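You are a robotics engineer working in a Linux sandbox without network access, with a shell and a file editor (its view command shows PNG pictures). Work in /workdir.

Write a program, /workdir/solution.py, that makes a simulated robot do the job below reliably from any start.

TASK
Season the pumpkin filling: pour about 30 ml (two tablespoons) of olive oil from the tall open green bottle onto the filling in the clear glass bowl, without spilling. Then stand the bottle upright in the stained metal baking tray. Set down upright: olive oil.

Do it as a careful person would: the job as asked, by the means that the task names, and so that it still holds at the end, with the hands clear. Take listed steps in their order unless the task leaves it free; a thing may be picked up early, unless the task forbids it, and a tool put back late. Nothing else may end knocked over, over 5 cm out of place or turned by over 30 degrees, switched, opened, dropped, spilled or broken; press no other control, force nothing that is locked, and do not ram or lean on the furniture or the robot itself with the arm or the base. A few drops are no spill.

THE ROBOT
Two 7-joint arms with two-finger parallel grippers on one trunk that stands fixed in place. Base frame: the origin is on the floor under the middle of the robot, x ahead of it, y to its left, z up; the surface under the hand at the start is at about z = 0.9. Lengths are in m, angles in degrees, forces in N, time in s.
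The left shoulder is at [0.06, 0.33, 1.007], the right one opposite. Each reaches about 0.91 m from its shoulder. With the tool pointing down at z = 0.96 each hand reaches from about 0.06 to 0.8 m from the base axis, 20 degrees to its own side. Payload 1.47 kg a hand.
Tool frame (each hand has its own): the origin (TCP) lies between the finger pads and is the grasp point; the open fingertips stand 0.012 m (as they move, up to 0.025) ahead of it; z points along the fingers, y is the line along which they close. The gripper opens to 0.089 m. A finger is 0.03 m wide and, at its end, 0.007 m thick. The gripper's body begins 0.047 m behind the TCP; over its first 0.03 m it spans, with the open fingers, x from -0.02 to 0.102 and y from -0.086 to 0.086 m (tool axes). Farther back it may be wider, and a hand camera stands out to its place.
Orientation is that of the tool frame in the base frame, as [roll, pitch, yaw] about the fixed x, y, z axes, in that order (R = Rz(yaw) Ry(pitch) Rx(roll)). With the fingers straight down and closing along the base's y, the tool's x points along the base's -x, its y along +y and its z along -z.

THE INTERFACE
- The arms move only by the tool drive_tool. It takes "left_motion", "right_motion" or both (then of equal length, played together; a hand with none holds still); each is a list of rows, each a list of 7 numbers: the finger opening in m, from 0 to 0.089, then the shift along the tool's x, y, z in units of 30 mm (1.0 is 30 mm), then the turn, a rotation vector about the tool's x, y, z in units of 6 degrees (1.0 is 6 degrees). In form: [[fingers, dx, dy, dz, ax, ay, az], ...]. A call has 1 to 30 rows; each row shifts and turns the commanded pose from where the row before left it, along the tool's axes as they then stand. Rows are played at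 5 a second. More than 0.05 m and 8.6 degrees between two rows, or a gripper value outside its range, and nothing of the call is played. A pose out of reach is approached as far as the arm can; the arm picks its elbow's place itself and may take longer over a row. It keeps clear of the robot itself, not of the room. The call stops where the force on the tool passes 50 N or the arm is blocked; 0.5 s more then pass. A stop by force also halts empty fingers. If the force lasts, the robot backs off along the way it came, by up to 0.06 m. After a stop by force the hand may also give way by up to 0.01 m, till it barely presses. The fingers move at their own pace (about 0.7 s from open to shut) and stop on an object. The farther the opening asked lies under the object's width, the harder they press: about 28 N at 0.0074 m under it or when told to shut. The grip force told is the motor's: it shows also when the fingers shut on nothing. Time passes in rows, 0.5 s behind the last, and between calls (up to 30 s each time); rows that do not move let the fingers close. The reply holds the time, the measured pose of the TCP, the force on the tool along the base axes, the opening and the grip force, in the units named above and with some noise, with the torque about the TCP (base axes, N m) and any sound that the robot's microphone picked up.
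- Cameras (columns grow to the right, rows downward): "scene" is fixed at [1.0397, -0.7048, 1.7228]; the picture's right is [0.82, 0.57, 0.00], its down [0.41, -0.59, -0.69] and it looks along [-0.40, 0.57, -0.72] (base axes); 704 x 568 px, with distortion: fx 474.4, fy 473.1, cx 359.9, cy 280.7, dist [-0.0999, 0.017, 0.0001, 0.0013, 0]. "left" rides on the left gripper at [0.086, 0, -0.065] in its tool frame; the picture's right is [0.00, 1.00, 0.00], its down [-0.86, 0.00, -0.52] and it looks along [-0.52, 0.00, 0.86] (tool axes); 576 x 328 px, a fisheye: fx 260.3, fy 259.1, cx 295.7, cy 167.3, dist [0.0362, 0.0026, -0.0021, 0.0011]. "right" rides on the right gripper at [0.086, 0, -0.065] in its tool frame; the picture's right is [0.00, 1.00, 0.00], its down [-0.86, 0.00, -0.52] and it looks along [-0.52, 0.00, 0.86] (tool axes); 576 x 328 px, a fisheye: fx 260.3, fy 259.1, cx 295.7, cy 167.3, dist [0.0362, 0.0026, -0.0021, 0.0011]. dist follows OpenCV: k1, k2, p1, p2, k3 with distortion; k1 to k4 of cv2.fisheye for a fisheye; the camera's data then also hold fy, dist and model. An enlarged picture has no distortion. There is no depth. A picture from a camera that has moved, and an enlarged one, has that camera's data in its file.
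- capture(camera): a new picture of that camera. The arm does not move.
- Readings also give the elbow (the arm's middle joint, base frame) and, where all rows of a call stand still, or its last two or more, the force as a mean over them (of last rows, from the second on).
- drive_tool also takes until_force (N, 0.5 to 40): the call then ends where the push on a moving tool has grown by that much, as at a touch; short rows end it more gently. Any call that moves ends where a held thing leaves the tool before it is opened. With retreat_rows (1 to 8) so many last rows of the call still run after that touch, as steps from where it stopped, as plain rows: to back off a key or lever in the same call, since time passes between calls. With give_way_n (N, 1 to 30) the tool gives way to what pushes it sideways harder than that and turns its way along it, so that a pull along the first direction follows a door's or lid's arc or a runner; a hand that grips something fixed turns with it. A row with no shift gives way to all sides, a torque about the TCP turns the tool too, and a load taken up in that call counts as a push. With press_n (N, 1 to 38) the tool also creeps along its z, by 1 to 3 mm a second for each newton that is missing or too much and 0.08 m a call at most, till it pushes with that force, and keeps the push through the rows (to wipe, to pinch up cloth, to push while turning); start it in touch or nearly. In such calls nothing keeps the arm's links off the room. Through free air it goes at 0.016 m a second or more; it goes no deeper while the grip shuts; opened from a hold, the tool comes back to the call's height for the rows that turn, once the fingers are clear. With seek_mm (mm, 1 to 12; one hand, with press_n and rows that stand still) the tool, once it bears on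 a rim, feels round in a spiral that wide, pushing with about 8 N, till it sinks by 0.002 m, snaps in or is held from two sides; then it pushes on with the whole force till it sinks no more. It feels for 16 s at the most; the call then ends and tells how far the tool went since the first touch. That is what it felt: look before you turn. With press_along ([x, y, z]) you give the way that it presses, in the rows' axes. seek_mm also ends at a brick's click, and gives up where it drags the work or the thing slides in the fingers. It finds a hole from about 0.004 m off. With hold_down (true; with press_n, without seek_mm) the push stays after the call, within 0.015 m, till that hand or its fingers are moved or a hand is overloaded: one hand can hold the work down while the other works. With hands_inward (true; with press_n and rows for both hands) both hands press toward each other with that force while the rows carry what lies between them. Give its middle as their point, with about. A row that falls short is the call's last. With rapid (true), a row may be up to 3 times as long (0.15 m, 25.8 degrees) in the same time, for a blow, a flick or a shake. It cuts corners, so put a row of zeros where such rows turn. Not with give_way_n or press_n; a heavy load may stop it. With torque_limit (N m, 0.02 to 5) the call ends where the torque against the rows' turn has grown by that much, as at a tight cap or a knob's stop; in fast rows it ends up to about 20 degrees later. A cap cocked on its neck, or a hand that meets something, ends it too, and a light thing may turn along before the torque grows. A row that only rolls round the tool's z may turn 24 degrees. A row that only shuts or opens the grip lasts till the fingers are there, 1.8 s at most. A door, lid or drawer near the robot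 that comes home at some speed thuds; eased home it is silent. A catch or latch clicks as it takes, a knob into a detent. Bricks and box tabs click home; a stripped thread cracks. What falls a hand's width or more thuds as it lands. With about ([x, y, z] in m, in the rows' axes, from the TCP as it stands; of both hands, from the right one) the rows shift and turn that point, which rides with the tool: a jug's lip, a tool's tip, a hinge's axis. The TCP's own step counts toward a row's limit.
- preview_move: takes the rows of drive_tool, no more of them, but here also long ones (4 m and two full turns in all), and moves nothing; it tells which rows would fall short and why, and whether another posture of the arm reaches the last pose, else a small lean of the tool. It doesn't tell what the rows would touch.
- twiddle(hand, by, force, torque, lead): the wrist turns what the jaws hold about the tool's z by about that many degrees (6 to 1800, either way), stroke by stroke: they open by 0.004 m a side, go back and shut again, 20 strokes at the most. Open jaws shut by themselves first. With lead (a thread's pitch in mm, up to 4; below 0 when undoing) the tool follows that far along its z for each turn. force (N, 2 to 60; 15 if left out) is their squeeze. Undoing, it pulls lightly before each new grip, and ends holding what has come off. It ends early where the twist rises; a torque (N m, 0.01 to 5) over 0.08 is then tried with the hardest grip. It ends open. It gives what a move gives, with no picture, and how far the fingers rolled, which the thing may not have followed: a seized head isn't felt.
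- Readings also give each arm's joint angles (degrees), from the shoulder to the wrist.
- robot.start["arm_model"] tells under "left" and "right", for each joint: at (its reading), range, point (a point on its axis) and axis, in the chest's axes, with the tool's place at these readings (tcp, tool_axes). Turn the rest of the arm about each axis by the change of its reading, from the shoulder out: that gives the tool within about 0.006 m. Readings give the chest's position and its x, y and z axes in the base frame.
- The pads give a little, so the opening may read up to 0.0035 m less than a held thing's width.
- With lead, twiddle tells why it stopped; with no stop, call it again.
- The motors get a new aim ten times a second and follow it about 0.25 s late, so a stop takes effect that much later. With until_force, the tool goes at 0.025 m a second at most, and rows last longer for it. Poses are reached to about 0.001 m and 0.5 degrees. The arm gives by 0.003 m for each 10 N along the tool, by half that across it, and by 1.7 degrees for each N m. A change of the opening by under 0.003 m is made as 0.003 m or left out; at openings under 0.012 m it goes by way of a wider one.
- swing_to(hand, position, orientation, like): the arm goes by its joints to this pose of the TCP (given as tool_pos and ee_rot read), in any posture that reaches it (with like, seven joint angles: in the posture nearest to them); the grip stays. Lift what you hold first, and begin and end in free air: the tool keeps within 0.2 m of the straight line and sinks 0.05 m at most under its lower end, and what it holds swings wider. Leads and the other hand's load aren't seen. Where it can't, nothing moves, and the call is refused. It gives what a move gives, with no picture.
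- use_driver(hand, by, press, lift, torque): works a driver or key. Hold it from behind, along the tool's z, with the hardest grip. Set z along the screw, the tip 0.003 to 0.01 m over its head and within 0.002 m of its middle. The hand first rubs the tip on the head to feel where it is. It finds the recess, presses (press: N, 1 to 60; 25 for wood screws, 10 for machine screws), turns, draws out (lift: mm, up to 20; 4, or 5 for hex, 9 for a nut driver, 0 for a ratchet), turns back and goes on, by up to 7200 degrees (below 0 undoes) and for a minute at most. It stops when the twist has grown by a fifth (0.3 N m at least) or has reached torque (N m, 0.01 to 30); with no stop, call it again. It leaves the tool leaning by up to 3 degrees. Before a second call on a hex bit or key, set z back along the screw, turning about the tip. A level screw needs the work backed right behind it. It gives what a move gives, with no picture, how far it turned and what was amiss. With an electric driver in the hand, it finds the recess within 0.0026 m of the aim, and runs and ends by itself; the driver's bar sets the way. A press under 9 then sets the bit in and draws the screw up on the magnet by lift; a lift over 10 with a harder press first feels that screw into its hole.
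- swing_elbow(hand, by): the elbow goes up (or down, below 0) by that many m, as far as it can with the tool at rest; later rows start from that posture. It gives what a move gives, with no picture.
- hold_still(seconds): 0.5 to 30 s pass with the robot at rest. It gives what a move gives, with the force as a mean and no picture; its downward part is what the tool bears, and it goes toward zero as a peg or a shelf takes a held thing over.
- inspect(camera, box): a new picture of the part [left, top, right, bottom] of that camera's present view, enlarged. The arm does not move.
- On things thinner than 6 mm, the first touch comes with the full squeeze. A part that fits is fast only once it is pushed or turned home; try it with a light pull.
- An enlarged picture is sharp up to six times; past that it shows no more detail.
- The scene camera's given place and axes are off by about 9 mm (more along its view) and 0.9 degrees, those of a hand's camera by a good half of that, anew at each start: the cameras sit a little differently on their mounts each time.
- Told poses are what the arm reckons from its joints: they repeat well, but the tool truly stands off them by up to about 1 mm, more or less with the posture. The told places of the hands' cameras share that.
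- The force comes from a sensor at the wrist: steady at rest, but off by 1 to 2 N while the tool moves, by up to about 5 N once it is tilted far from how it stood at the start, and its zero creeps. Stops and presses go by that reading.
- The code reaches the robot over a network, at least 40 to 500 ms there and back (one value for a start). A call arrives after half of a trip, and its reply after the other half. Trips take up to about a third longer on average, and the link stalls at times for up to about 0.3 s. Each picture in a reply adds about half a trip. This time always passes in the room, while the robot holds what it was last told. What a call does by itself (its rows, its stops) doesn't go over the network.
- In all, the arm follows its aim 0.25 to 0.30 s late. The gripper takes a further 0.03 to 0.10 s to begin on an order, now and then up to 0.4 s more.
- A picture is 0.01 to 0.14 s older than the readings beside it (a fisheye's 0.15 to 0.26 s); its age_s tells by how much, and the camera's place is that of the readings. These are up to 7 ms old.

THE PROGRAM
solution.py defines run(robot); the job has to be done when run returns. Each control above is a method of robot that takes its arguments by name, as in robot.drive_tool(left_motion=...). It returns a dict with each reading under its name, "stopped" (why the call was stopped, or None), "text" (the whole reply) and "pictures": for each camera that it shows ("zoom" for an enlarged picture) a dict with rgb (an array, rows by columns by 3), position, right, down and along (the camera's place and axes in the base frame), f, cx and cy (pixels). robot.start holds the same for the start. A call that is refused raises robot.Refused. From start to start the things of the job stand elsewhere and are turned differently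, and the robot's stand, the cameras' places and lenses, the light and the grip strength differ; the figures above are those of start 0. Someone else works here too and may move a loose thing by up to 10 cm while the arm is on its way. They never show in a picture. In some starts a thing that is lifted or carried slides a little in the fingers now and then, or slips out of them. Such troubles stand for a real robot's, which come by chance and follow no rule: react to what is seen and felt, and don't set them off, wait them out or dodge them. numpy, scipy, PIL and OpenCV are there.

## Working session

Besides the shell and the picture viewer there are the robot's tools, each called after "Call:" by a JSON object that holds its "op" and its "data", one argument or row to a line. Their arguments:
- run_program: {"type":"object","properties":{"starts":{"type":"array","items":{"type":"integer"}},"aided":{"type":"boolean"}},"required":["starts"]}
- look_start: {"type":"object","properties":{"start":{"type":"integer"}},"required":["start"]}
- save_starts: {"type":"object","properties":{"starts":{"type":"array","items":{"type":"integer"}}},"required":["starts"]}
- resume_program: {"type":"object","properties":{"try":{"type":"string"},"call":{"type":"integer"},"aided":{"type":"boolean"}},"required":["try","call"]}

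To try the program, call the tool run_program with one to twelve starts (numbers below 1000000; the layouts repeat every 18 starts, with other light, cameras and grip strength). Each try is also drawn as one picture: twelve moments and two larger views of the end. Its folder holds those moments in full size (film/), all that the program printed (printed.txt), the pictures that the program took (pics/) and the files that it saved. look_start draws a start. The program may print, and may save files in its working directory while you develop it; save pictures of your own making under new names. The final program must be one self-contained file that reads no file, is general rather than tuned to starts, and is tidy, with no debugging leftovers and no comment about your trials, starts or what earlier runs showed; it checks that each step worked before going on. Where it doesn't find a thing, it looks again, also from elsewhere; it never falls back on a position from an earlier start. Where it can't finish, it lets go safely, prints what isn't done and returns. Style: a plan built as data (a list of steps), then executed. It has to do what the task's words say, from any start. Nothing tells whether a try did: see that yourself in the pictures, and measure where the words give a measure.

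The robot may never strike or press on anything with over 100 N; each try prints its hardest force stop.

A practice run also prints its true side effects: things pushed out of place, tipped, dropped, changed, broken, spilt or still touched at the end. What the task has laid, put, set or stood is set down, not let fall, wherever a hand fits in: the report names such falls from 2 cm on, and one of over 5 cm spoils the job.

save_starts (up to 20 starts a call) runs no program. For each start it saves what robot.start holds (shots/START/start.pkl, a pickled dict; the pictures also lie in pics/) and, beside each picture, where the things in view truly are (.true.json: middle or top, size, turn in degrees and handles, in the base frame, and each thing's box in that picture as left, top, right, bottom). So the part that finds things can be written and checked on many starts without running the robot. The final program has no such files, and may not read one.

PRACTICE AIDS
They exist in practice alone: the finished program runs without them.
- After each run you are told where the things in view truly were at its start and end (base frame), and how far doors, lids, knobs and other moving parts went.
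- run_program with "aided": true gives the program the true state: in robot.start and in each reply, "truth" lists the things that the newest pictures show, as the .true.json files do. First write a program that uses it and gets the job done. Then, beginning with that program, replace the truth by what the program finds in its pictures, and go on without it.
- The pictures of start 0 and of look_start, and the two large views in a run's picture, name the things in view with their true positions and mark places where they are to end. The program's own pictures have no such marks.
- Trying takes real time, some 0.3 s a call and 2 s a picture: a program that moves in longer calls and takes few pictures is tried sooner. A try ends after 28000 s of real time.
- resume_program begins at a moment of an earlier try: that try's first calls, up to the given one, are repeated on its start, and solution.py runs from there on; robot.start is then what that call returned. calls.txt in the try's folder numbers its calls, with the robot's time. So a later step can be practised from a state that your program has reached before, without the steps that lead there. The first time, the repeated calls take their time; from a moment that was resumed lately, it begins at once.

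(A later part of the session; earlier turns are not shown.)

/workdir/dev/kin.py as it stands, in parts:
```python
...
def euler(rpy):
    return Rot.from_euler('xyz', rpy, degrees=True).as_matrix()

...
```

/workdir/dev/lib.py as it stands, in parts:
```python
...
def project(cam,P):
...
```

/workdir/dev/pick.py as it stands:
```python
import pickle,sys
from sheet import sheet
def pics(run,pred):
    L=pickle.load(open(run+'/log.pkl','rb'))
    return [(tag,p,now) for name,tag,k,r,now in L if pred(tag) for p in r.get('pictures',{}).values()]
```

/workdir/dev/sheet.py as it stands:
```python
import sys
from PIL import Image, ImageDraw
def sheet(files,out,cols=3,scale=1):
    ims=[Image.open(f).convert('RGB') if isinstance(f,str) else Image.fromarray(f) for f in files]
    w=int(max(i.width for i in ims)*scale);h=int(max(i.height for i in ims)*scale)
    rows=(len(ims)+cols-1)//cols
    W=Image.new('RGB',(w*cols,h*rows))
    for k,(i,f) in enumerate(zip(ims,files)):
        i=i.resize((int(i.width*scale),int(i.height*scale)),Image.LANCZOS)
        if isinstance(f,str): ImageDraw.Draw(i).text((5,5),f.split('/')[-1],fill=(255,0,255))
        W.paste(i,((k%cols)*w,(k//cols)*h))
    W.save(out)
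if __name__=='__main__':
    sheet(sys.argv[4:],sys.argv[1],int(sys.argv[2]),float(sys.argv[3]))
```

View /workdir/pics/t1.png

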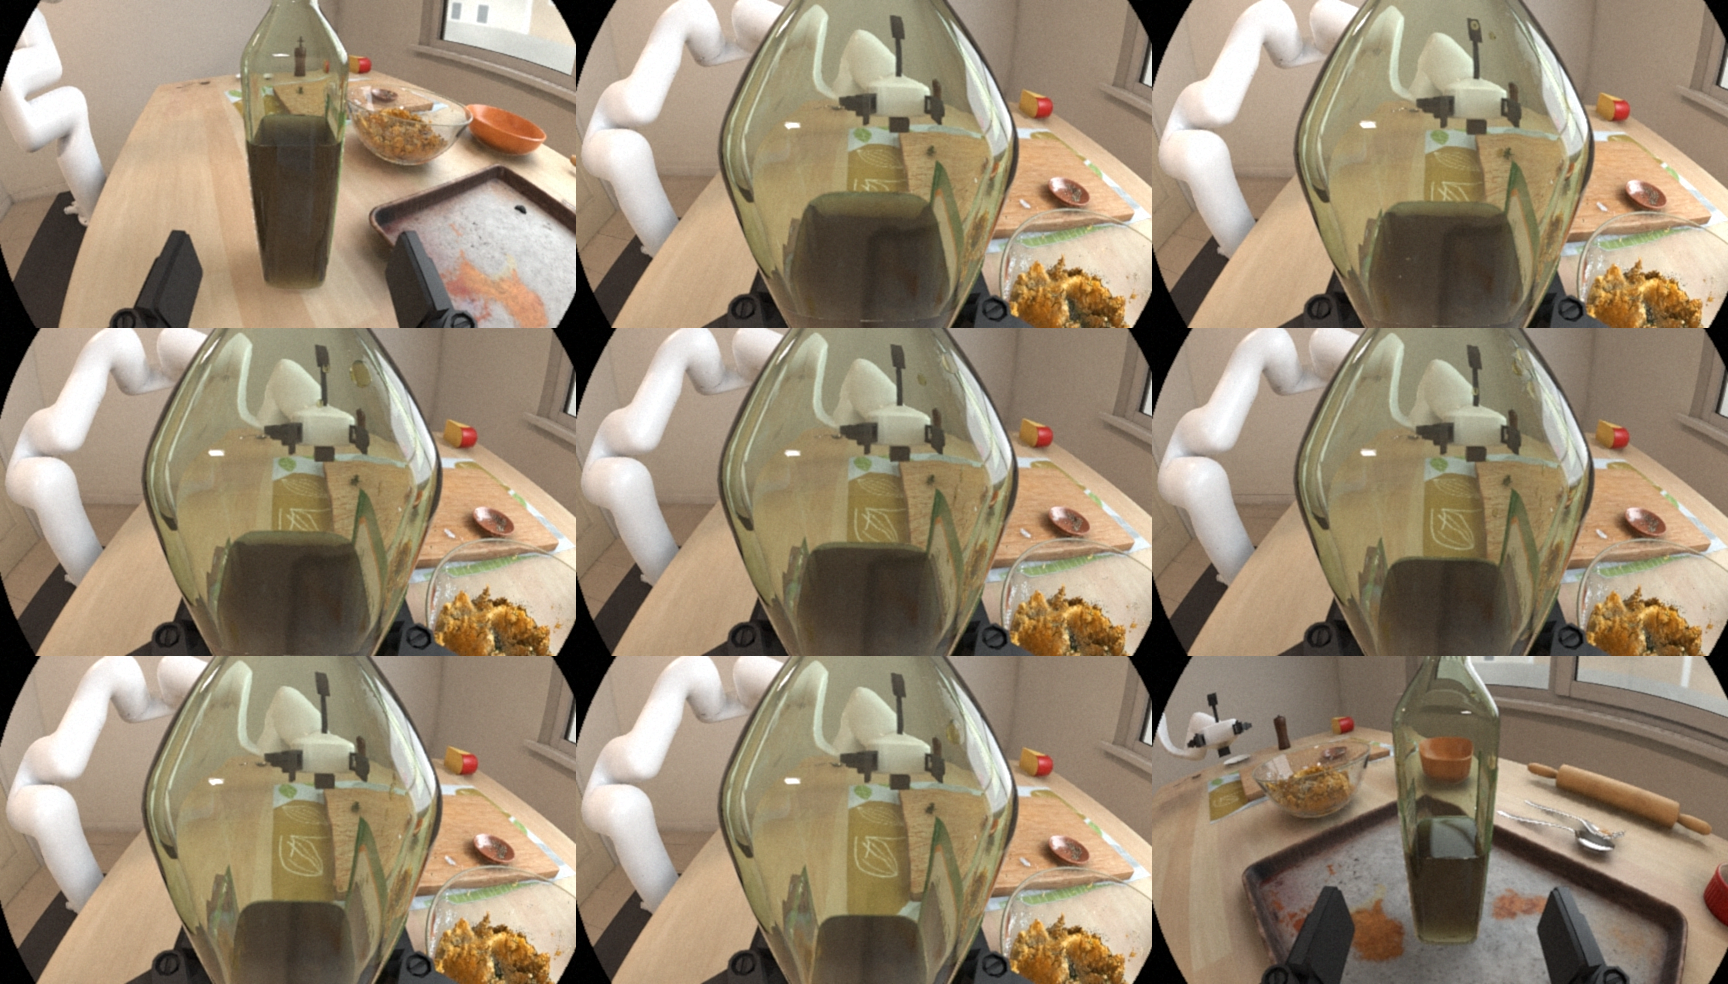

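View /workdir/start0/pics/000_scene.png

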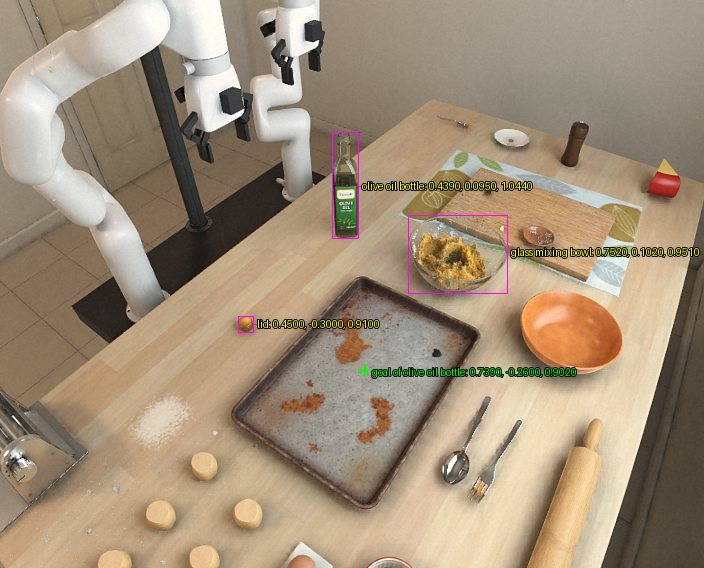

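```bash
cd /workdir/dev && cat feas2.py rel.py && cat > t2.py <<'E'
import pickle,numpy as np
from scipy.spatial.transform import Rotation as Rot
L=pickle.load(open('../runs/005_start58/log.pkl','rb'))
prev=None
for name,tag,k,r,now in L:
    p=np.array(now['right_tool_pos']);R=Rot.from_euler('xyz',now['right_ee_rot'],degrees=True).as_matrix()
    if name=='drive_tool' and 'right_motion' in k and prev is not None:
        pm,Rm=prev
        try: pc,Rc=cmd
        except NameError: pc,Rc=prev
        for row in k['right_motion']:
            d=np.array(row[1:4])*0.03; w=Rot.from_rotvec(np.array(row[4:])*6,degrees=True).as_matrix()
            pm=pm+Rm@d;Rm=Rm@w; pc=pc+Rc@d;Rc=Rc@w
        cmd=pc,Rc
        f=lambda a,A:(np.round((p-a)*1000,1),np.round(Rot.from_matrix(A.T@R).as_rotvec(degrees=True),2))
        print(tag,now['time'],'from measured',*f(pm,Rm),'from cmd',*f(pc,Rc))
    if name=='swing_to' and k['hand']=='right':
        cmd=np.array(k['position']),Rot.from_euler('xyz',k['orientation'],degrees=True).as_matrix()
    prev=p,R
print(L[-1][3].keys()); print(L[-4][3]['text'])
E
python t2.py | cut -c1-200
```

```text
exec(open('p0_head.py').read()); exec(open('p1_plan.py').read())
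import pickle,json,time,sys
d=pickle.load(open('../shots/0/start.pkl','rb'))
M={h:ArmModel(d,h) for h in HANDS}
DOWN=np.diag([-1.,1,-1])
park={h:M[h].solve((np.array([0.3,0.45*(1 if h=='left' else -1),1.3]),DOWN),M[h].rest,60) for h in HANDS}
def test(B,yaw,bowl,tray,full=True):
    res=[]
    for h,o in (('right','left'),('left','right')):
        room=Room(M[o].balls(park[o]),bowl,B)
        opts=grasp_options(M[h],room,M[h].rest,B,yaw)
        opts.sort(key=lambda o:-o[0])
        best={}
        for s,az,qa,qe in opts:
            k=round(az)
            if best.get(k,(0,))[0]>=min(s,0.8): continue
            p=plan_pour(M[h],replace(room,bottle=None,held_at=GRIP_HEIGHT),qe,tray,best.get(k,(0,))[0],min(s,0.8))
            if p: best[k]=(min(s,p[0]),s,round(p[2]),p[3],int(np.degrees(qe[4])))
            elif k not in best: best[k]=(0,s)
        res+= [(h[0],k,*np.round(v,2).tolist()) for k,v in best.items()]
    return res
if __name__=='__main__':
  for s in range(18):
    T={t['name']:t for t in json.load(open(f'../shots/{s}/pics/000_scene.true.json'))['things']}
    B=np.array(T['olive oil bottle']['centre'][:2]); t0=time.time()
    r=test(B,T['olive oil bottle']['yaw'],np.array(T['glass mixing bowl']['centre'][:2]),(np.array(T['baking tray']['top'][:2]),T['baking tray']['yaw']))
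    print(s,B,T['olive oil bottle']['yaw'],round(time.time()-t0,1),r,flush=True)
import pickle,sys
sys.path.insert(0,'/workdir/dev')
from kin import *
L=pickle.load(open(sys.argv[1]+'/log.pkl','rb')); h=sys.argv[2] if len(sys.argv)>2 else 'right'
last=None
for i,(name,tag,k,r,now) in enumerate(L):
    t=[t for t in r.get('truth',[]) if t['name']=='olive oil bottle']
    if t and (r.get('pictures') or len(sys.argv)>3):
        p=np.array(now[h+'_tool_pos']);R=euler(now[h+'_ee_rot'])
        print(i,name,tag,now['time'],t[0]['centre'],t[0]['tilt'],t[0]['yaw'],t[0]['foot_top_z'],np.round(R.T@(np.array(t[0]['centre'])-p),4))
up 2.7 from measured [0.  0.  0.3] [-0.1 -0.   0. ] from cmd [0.  0.  0.3] [-0.1 -0.   0. ]
down 10.7 from measured [-0.4 -0.2 -1.3] [-0.5 -0.   0. ] from cmd [-0.2 -0.7 -0.9] [ 0.1 -0.   0. ]
in 12.8 from measured [0.5 0.8 0.3] [0.1 0.  0. ] from cmd [ 0.1  0.2 -0.6] [0.2 0.  0. ]
grip 14.7 from measured [-0.7 -0.7  0. ] [-0. -0.  0.] from cmd [-0.6 -0.5 -0.6] [ 0.2 -0.   0. ]
lift 16.2 from measured [-0.3  0.1  0.1] [0.1 0.  0. ] from cmd [-0.9 -0.4 -0.5] [0.3 0.  0. ]
carry 18.6 from measured [ 1.  -0.6 -0.3] [-0.5  -0.17  0.1 ] from cmd [-0.7 -0.7 -0.8] [-0.2  -0.17  0.1 ]
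tilt 28.9 from measured [0.2 0.1 0.3] [ 0.27  0.2  -0.2 ] from cmd [-0.1 -0.4 -0.6] [ 0.16 -0.12 -0.08]
back 37.0 from measured [ 0.1 -0.2 -0.2] [-0.1  -0.22  0.45] from cmd [ 0.1 -0.8 -0.8] [0.06 0.02 0.37]
tilt 44.5 from measured [-0.5  0.1  0.5] [-0.39 -0.1  -0.  ] from cmd [-0.4 -0.6 -0.5] [-0.15 -0.13 -0.09]
back 52.8 from measured [0.4 0.2 0. ] [-0.1  0.  -0. ] from cmd [ 0.  -0.4 -0.8] [ 0.11 -0.16 -0.18]
tilt 60.3 from measured [-0.4 -0.1  0.1] [-0.02  0.2  -0.1 ] from cmd [-0.3 -0.6 -0.4] [-0.12  0.08 -0.2 ]
back 68.4 from measured [ 0.2  0.  -0.7] [0.3  0.16 0.58] from cmd [-0.1 -0.5 -1.4] [0.21 0.05 0.38]
tilt 75.9 from measured [-0.3 -0.4  0.2] [-0.29 -0.1  -0.  ] from cmd [-0.4 -0.7 -0.6] [-0.13 -0.19 -0.05]
back 82.0 from measured [-0.9  0.   0. ] [-0.1   0.01  0.2 ] from cmd [-1.2 -0.7 -0.6] [-0.01 -0.04  0.15]
tilt 89.5 from measured [ 0.3  0.4 -0.2] [-0.08 -0.2  -0.2 ] from cmd [-0.9 -0.4 -0.5] [-0.14 -0.09 -0.25]
back 95.6 from measured [0.2 0.2 0.4] [0.2  0.18 0.24] from cmd [-0.7 -0.2 -0.4] [ 0.28  0.04 -0.11]
tilt 103.3 from measured [-0.3 -1.1 -0.1] [-0.32  0.2  -0.2 ] from cmd [-0.9 -1.  -0.6] [-0.23 -0.07 -0.21]
back 115.5 from measured [-0.1  0.3  0.5] [0.   0.27 0.54] from cmd [-1.  -0.6  0. ] [0.04 0.03 0.23]
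tilt 123.2 from measured [-0.4 -0.5  0.7] [-0.23  0.3   0.1 ] from cmd [-1.3 -1.   0.5] [-0.16  0.16 -0.16]
back 152.3 from measured [-0.8  0.1 -0.1] [0.1  0.25 0.31] from cmd [-2.  -0.7 -0.4] [0.01 0.01 0.05]
tilt 159.8 from measured [ 1.   0.  -0.1] [-0.29 -0.1  -0.3 ] from cmd [-0.8 -0.9 -0.3] [-0.14 -0.1  -0.54]
back 165.9 from measured [-0.7  0.5 -0.1] [ 0.2  -0.09  0.18] from cmd [-1.3 -0.5 -1. ] [0.31 0.06 0.03]
tilt 173.3 from measured [ 0.2 -0.5 -0.4] [-0.12  0.2  -0.4 ] from cmd [-0.9 -0.9 -1.1] [-0.08 -0.11 -0.28]
back 179.4 from measured [-0.1  0.1  0.7] [-0.2  -0.11  0.39] from cmd [-1.  -0.7 -0.5] [ 0.   -0.2   0.11]
tilt 186.9 from measured [-0.4  0.   0.1] [-0.11  0.2   0.2 ] from cmd [-1.2 -0.7 -0.8] [-0.2   0.09 -0.08]
back 193.3 from measured [0.3 0.3 0. ] [ 0.2  0.3 -0. ] from cmd [-0.9 -0.3 -0.9] [ 0.1   0.11 -0.08]
tilt 200.8 from measured [-0.2 -0.2  0.2] [-0.2 -0.   0.1] from cmd [-1.1 -0.4 -0.4] [-0.08 -0.09  0.04]
back 206.9 from measured [-0.2 -0.3  0. ] [-0.1  -0.03  0.4 ] from cmd [-1.3 -0.8 -0.5] [-0.02 -0.12  0.34]
tilt 214.4 from measured [ 0.3 -0.2 -0.3] [ 0.11 -0.1   0.1 ] from cmd [-1.2 -0.5 -0.8] [0.01 0.01 0.04]
back 220.6 from measured [ 0.3  0.  -0.2] [-0.1  -0.16  0.37] from cmd [-0.7 -0.7 -0.7] [-0.11 -0.15  0.31]
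tilt 228.2 from measured [ 0.  -0.1  0.2] [-0.2 -0.   0.1] from cmd [-0.8 -0.6  0. ] [-0.19  0.01  0.04]
back 234.3 from measured [ 0.2  0.1 -1.2] [0.   0.08 0.18] from cmd [-0.6 -0.5 -1.1] [-0.02 -0.11  0.12]
tilt 242.0 from measured [-0.4  0.2 -0.4] [0.1 0.  0.1] from cmd [-0.9 -0.5 -0.5] [ 0.08  0.12 -0.06]
back 248.3 from measured [-0.4 -0.3  0.3] [ 0.1  -0.1   0.03] from cmd [-1.4 -0.7 -0.2] [-0.02 -0.01 -0.13]
tilt 255.8 from measured [ 0.1  0.  -0.2] [ 0.1 -0.1 -0.3] from cmd [-1.3 -0.7 -0.2] [ 0.09 -0.08 -0.41]
back 261.9 from measured [ 0.4 -0.2 -0.2] [ 0.   -0.08  0.18] from cmd [-0.9 -0.9 -0.8] [ 0.08 -0.19  0.27]
carry 269.2 from measured [ 0.2  0.9 -0.6] [ 0.4 -0.   0. ] from cmd [-1.2 -0.   0.2] [ 0.38 -0.09 -0.07]
carry 271.4 from measured [ 0.  -1.4 -0.3] [-0.4   0.05  0.09] from cmd [-1.2 -0.2 -0. ] [-0.02 -0.02  0.  ]
set 274.2 from measured [ 0.8  0.1 16.8] [ 0.1  -0.05 -0.09] from cmd [-0.4 -0.1 16.8] [ 0.08 -0.07 -0.09]
grip 275.3 from measured [-0.7 -0.3  0.1] [-0. -0. -0.] from cmd [-1.1 -0.4 16.9] [ 0.08 -0.07 -0.09]
back 276.7 from measured [-0.2  0.7  0.4] [0. 0. 0.] from cmd [-1.2  0.2 17.4] [ 0.08 -0.07 -0.09]
dict_keys(['stopped', 'text', '1.45 times; it has an f, cx and cy of its own', 'truth', 'pictures'])
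time: 275.3
left_tool_pos: [0.5429, 0.2966, 1.0726]
left_ee_rot: [-0.2, -82.8, 90.0]
left_wrist_force: [0.1, -1.0, -1.6]
left_mean force: [0.1, -1.04, -1.56]
left_moment: [-0.26, -0.02, 0.02]
left_finger_gap: 0.0887
left_grip_force: 0.0
left_joint angles: [98.8, -48.1, -109.3, 109.2, 49.4, 83.6, -118.2]
left_elbow: [0.1438, 0.55, 1.19]
right_tool_pos: [0.6891, -0.2602, 1.0269]
right_ee_rot: [139.1, -90.0, 85.6]
right_wrist_force: [0.4, 3.1, -0.6]
right_mean force: [0.59, 2.92, -1.48]
right_moment: [0.14, -0.09, -0.32]
right_finger_gap: 0.0887
right_grip_force: 0.1
right_joint angles: [7.7, 16.4, -18.7, 120.0, 119.6, 69.7, -139.3]
right_elbow: [0.1919, -0.329, 1.2738]
right joints allow a turn about the tool's z of: [310.0, -30.0]
chest position: [-0.0001, 0.0002, 1.007]
chest axes: [[1.0, 0.0, 0.0], [0.0, 1.0, 0.0], [0.0, 0.0, 1.0]]
```

```bash
cd /workdir/dev && cat > t3.py <<'E'
from pick import *
import numpy as np,cv2
from lib import project
from kin import euler
out=[]
for run in ('003_start4','005_start58'):
  L=pickle.load(open(f'../runs/{run}/log.pkl','rb'))
  for name,tag,k,r,now in L:
    if name=='capture' and k['camera']=='right':
        cam=r['pictures']['right']; p=np.array(now['right_tool_pos']);R=euler(now['right_ee_rot'])
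        t=[t for t in r['truth'] if t['name']=='olive oil bottle'][0]
        rel=R.T@(np.array(t['centre'])-p)
        if abs(rel[2])>0.02 or t['tilt']>5: continue
        held=0.144-rel[0]
        h=np.arange(0.215,0.10,-0.00025); y=np.arange(-0.032,0.032,0.0005)
        P=p+(h[:,None,None]-held)*R[:,0]+y[None,:,None]*R[:,1]+0.028*R[:,2]
        uv=project(cam,P.reshape(-1,3)).reshape(len(h),len(y),2).astype(np.float32)
        im=cv2.remap(cam['rgb'],uv[...,0],uv[...,1],cv2.INTER_CUBIC)
        print(run,tag,np.round(rel,4))
        out.append(im)
sheet(out[:4]+out[-8:],'../pics/t1.png',12,1)
E
python t3.py
```

```text
Traceback (most recent call last):
  File "/workdir/dev/t3.py", line 17, in <module>
    uv=project(cam,P.reshape(-1,3)).reshape(len(h),len(y),2).astype(np.float32)
       ~~~~~~~^^^^^^^^^^^^^^^^^^^^^
  File "/workdir/dev/lib.py", line 51, in project
    P=np.atleast_2d(P)-cam['position']
      ^^
NameError: name 'np' is not defined
```

View /workdir/pics/t1.png

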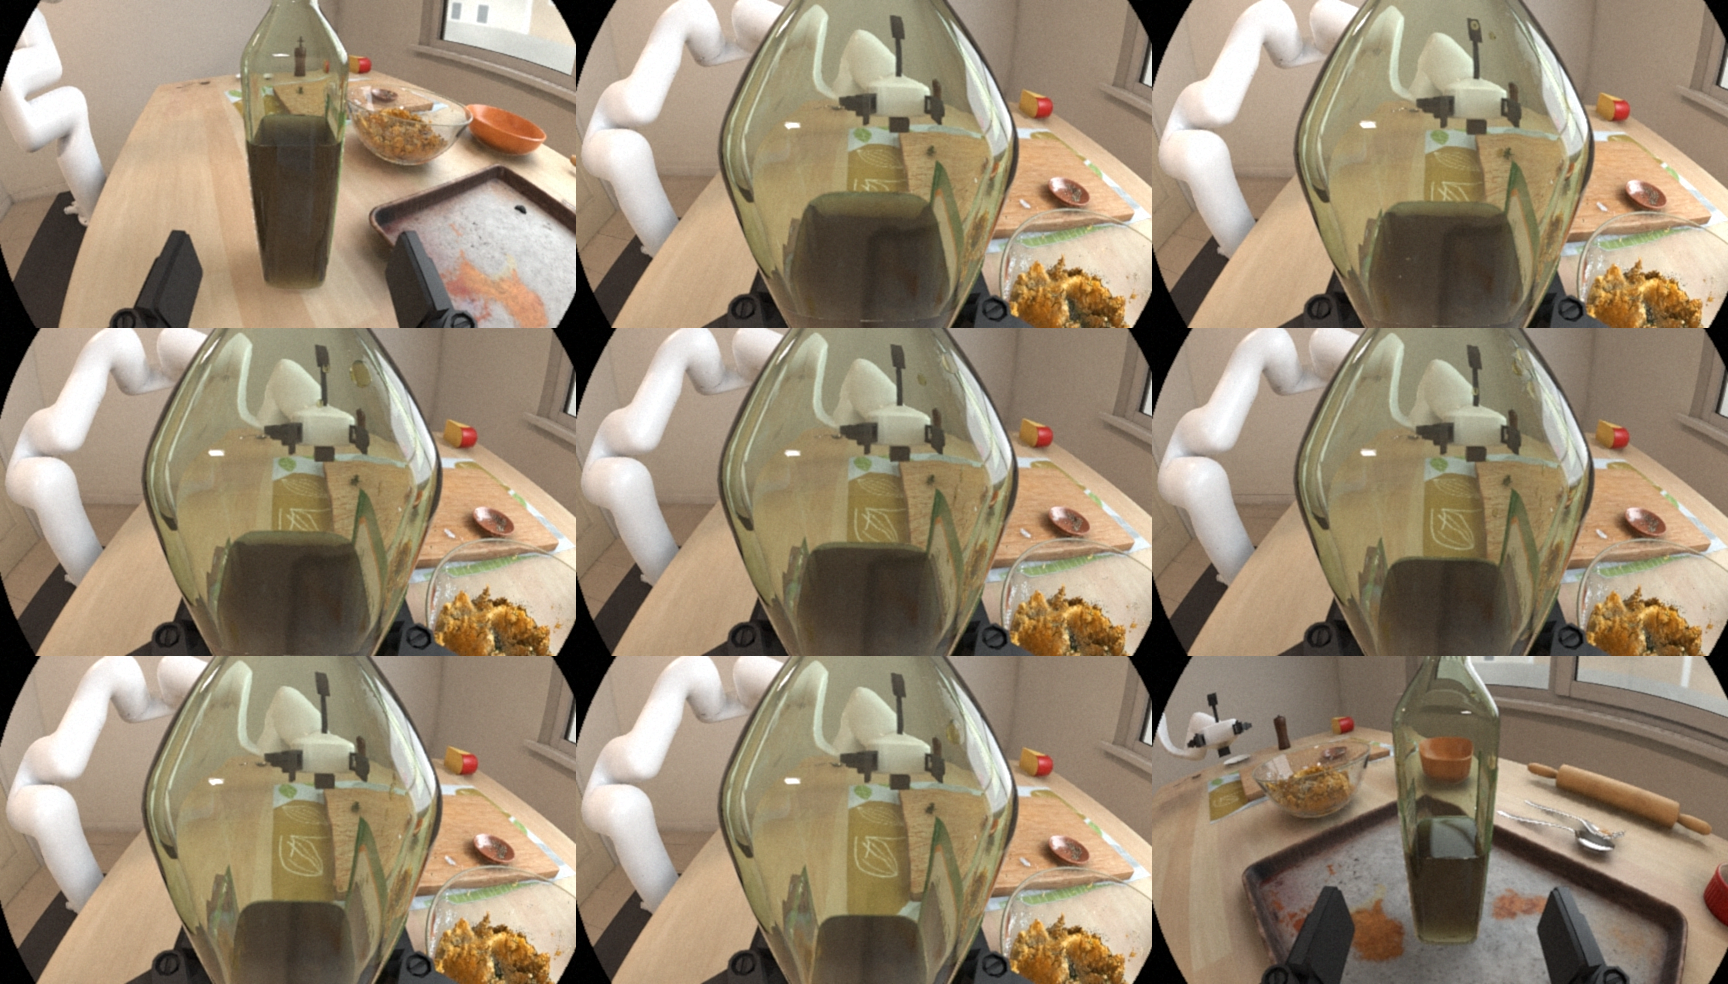

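```bash
cd /workdir/dev && cat > p2_view.py <<'E'


# ---------------------------------------------------------------- pictures

class View:
    """A picture, with its camera's geometry and the balls that cover the robot at that moment."""

    def __init__(self, picture, robot_balls=()):
        self.rgb = np.asarray(picture["rgb"], np.float32)
        self.eye = np.array(picture["position"], float)
        self.axes = np.array([picture[name] for name in ("right", "down", "along")], float)
        self.focal = np.array([picture["f"], picture.get("fy", picture["f"])], float)
        self.centre = np.array([picture["cx"], picture["cy"]], float)
        self.fisheye = picture.get("model") == "fisheye"
        self.distortion = picture.get("dist", [0.0] * 5)
        self.size = np.array(self.rgb.shape[1::-1])
        self.robot_balls = robot_balls

    def project(self, points):
        """Pixels (column, row) of points; those behind the camera land far outside the picture."""
        x, y, z = np.moveaxis((np.asarray(points, float) - self.eye) @ self.axes.T, -1, 0)
        if self.fisheye:
            radius = np.maximum(np.hypot(x, y), 1e-9)
            angle = np.arctan2(radius, z)
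            scale = angle * np.polyval([*self.distortion[::-1], 1.0], angle ** 2) / radius
            flat, valid = np.stack([x * scale, y * scale], -1), angle < 1.05
        else:
            k1, k2, p1, p2, k3 = self.distortion
            x, y = x / np.maximum(z, 1e-6), y / np.maximum(z, 1e-6)
            square = x * x + y * y
            scale = np.polyval([k3, k2, k1, 1.0], square)
            flat = np.stack([x * scale + 2 * p1 * x * y + p2 * (square + 2 * x * x),
                             y * scale + 2 * p2 * x * y + p1 * (square + 2 * y * y)], -1)
            valid = square < 2.0
        return np.where(valid[..., None], flat * self.focal + self.centre, -1000.0)

    def sample(self, image, points):
        """An image of this view's size, read at points; zero outside the picture."""
        pixels = self.project(points).astype(np.float32)
        grid = pixels.reshape(-1, pixels.shape[-2], 2)
        values = np.concatenate([cv2.remap(image, part, None, cv2.INTER_LINEAR)
                                 for part in np.array_split(grid, len(grid) // 30000 + 1)])
        return values.reshape(pixels.shape[:-1] + image.shape[2:])
E
cat > base.py <<'E'
import pickle,json,time,sys,glob,os
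for _f in sorted(glob.glob('/workdir/dev/p[0-4]_*.py')): exec(compile(open(_f).read(),_f,'exec'))
from sheet import sheet
def euler(e): return Rotation.from_euler('xyz',e,degrees=True).as_matrix()
def tr(r,name):
    t=[t for t in r.get('truth',[]) if t['name']==name]
    return t[0] if t else None
def u8(a): return np.clip(a,0,255).astype(np.uint8)
E
cat > t3.py <<'E'
exec(open('base.py').read())
out=[]
for run in ('003_start4','005_start58'):
  L=pickle.load(open(f'../runs/{run}/log.pkl','rb'))
  for name,tag,k,r,now in L:
    if name=='capture' and k['camera']=='right':
        v=View(r['pictures']['right']); p=np.array(now['right_tool_pos']);R=euler(now['right_ee_rot'])
        t=tr(r,'olive oil bottle')
        rel=R.T@(np.array(t['centre'])-p)
        if abs(rel[2])>0.02 or t['tilt']>5: continue
        held=0.144-rel[0]
        h=np.arange(0.215,0.10,-0.00025); y=np.arange(-0.032,0.032,0.0005)
        P=p+(h[:,None,None]-held)*R[:,0]+y[None,:,None]*R[:,1]+0.028*R[:,2]
        print(run,tag,np.round(rel,4))
        out.append(u8(v.sample(v.rgb,P)))
sheet(out[:4]+out[-8:],'../pics/t1.png',12,1)
E
python t3.py
```

```text
003_start4  [ 0.014  -0.0008 -0.0003]
003_start4  [-0.0095 -0.0006 -0.0009]
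003_start4  [-0.0147 -0.0009 -0.0008]
005_start58 hand 0 [ 0.0184  0.0005 -0.0005]
005_start58 hand 1 [ 0.0185 -0.0001 -0.0008]
005_start58 hand 2 [0.0187 0.0005 0.    ]
005_start58 hand 3 [ 0.0191 -0.0003 -0.001 ]
005_start58 hand 4 [ 0.0188 -0.0001 -0.001 ]
005_start58 hand 5 [ 0.0187 -0.0004 -0.0002]
005_start58 hand 6 [ 0.0189 -0.     -0.0002]
005_start58 hand 7 [ 0.019   0.0006 -0.0008]
005_start58 hand 8 [ 0.0187  0.0004 -0.0004]
005_start58 hand 9 [ 0.0188  0.     -0.0001]
005_start58 hand 10 [ 0.0187  0.0007 -0.0002]
005_start58 hand 11 [ 0.019   0.0004 -0.0003]
005_start58 hand 12 [ 0.0187 -0.0002 -0.0002]
005_start58 hand 13 [ 0.0183 -0.0003 -0.0008]
005_start58 hand 14 [ 0.0186  0.0004 -0.0007]
005_start58 hand 15 [ 0.0183  0.     -0.0008]
```

View /workdir/pics/t1.png

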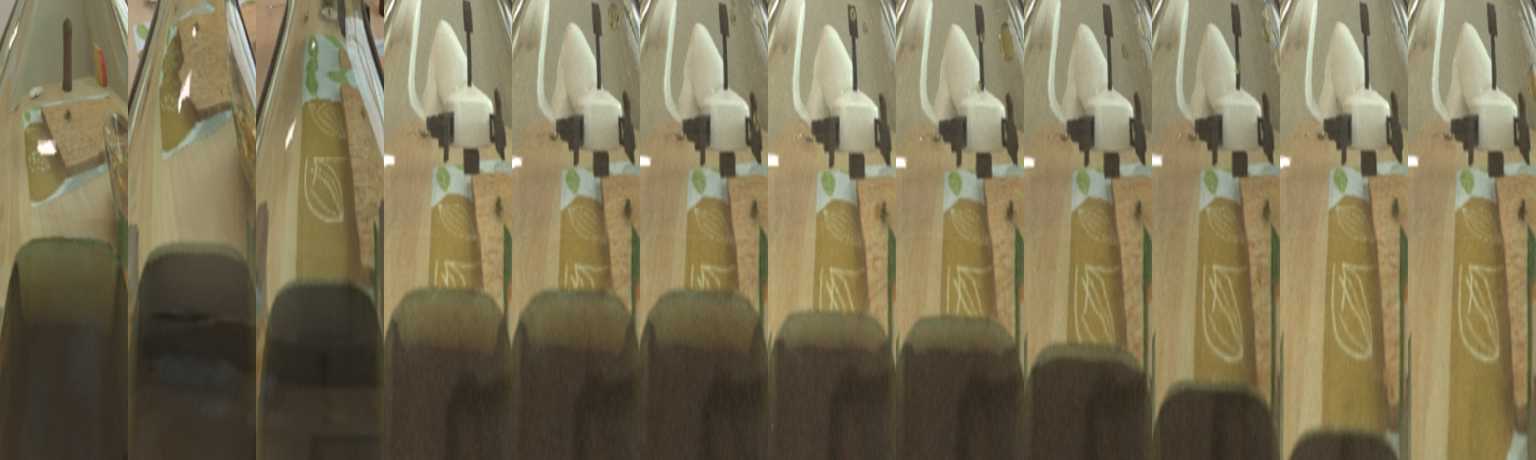

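```bash
cd /workdir/dev && cat > onset.py <<'E'
import numpy as np
from scipy.optimize import brentq
def model(w=0.0275,rc=0.006,z0=0.008,z1=0.192,z2=0.232,rn=0.0095):
    z=np.arange(z0+0.0005,0.288,0.001); y=np.arange(-0.03,0.03,0.00025)+0.000125
    t=np.clip((z-z1)/(z2-z1),0,1); W=(w+(rn-w)*t)[:,None]; C=(rc+(rn-rc)*t)[:,None]
    e=np.abs(y)[None]-(W-C)
    chord=np.where(e<0,2*W,2*(W-C+np.sqrt(np.maximum(C**2-e**2,0)))*(e<C))
    dv=chord*0.001*0.00025*1e6
    V=lambda L:np.interp(L,z+0.0005,np.cumsum(dv.sum(1)))
    def ret(th,h0):
        s,c=np.sin(np.radians(th)),np.cos(np.radians(th))
        H=(z[:,None]-0.288)*c+(y[None]+rn)*s
        return (dv*np.clip((h0-H)/0.0005+0.5,0,1)).sum()
    return V,ret
if __name__=='__main__':
    V,ret=model()
    h0=brentq(lambda h:ret(85.5,h)-V(0.1533),-0.01,0.03); print(h0,V(0.1533))
    for L in np.arange(0.11,0.205,0.01): print(round(L,3),round(V(L)),round(brentq(lambda a:ret(a,h0)-V(L),40,100),2))
E
python onset.py
```

```text
0.006468683742151717 435.0576233758329
0.11 305 89.11
0.12 335 88.27
0.13 365 87.44
0.14 395 86.6
0.15 425 85.77
0.16 455 84.94
0.17 485 84.12
0.18 515 83.23
0.19 545 82.04
0.2 572 80.48
```

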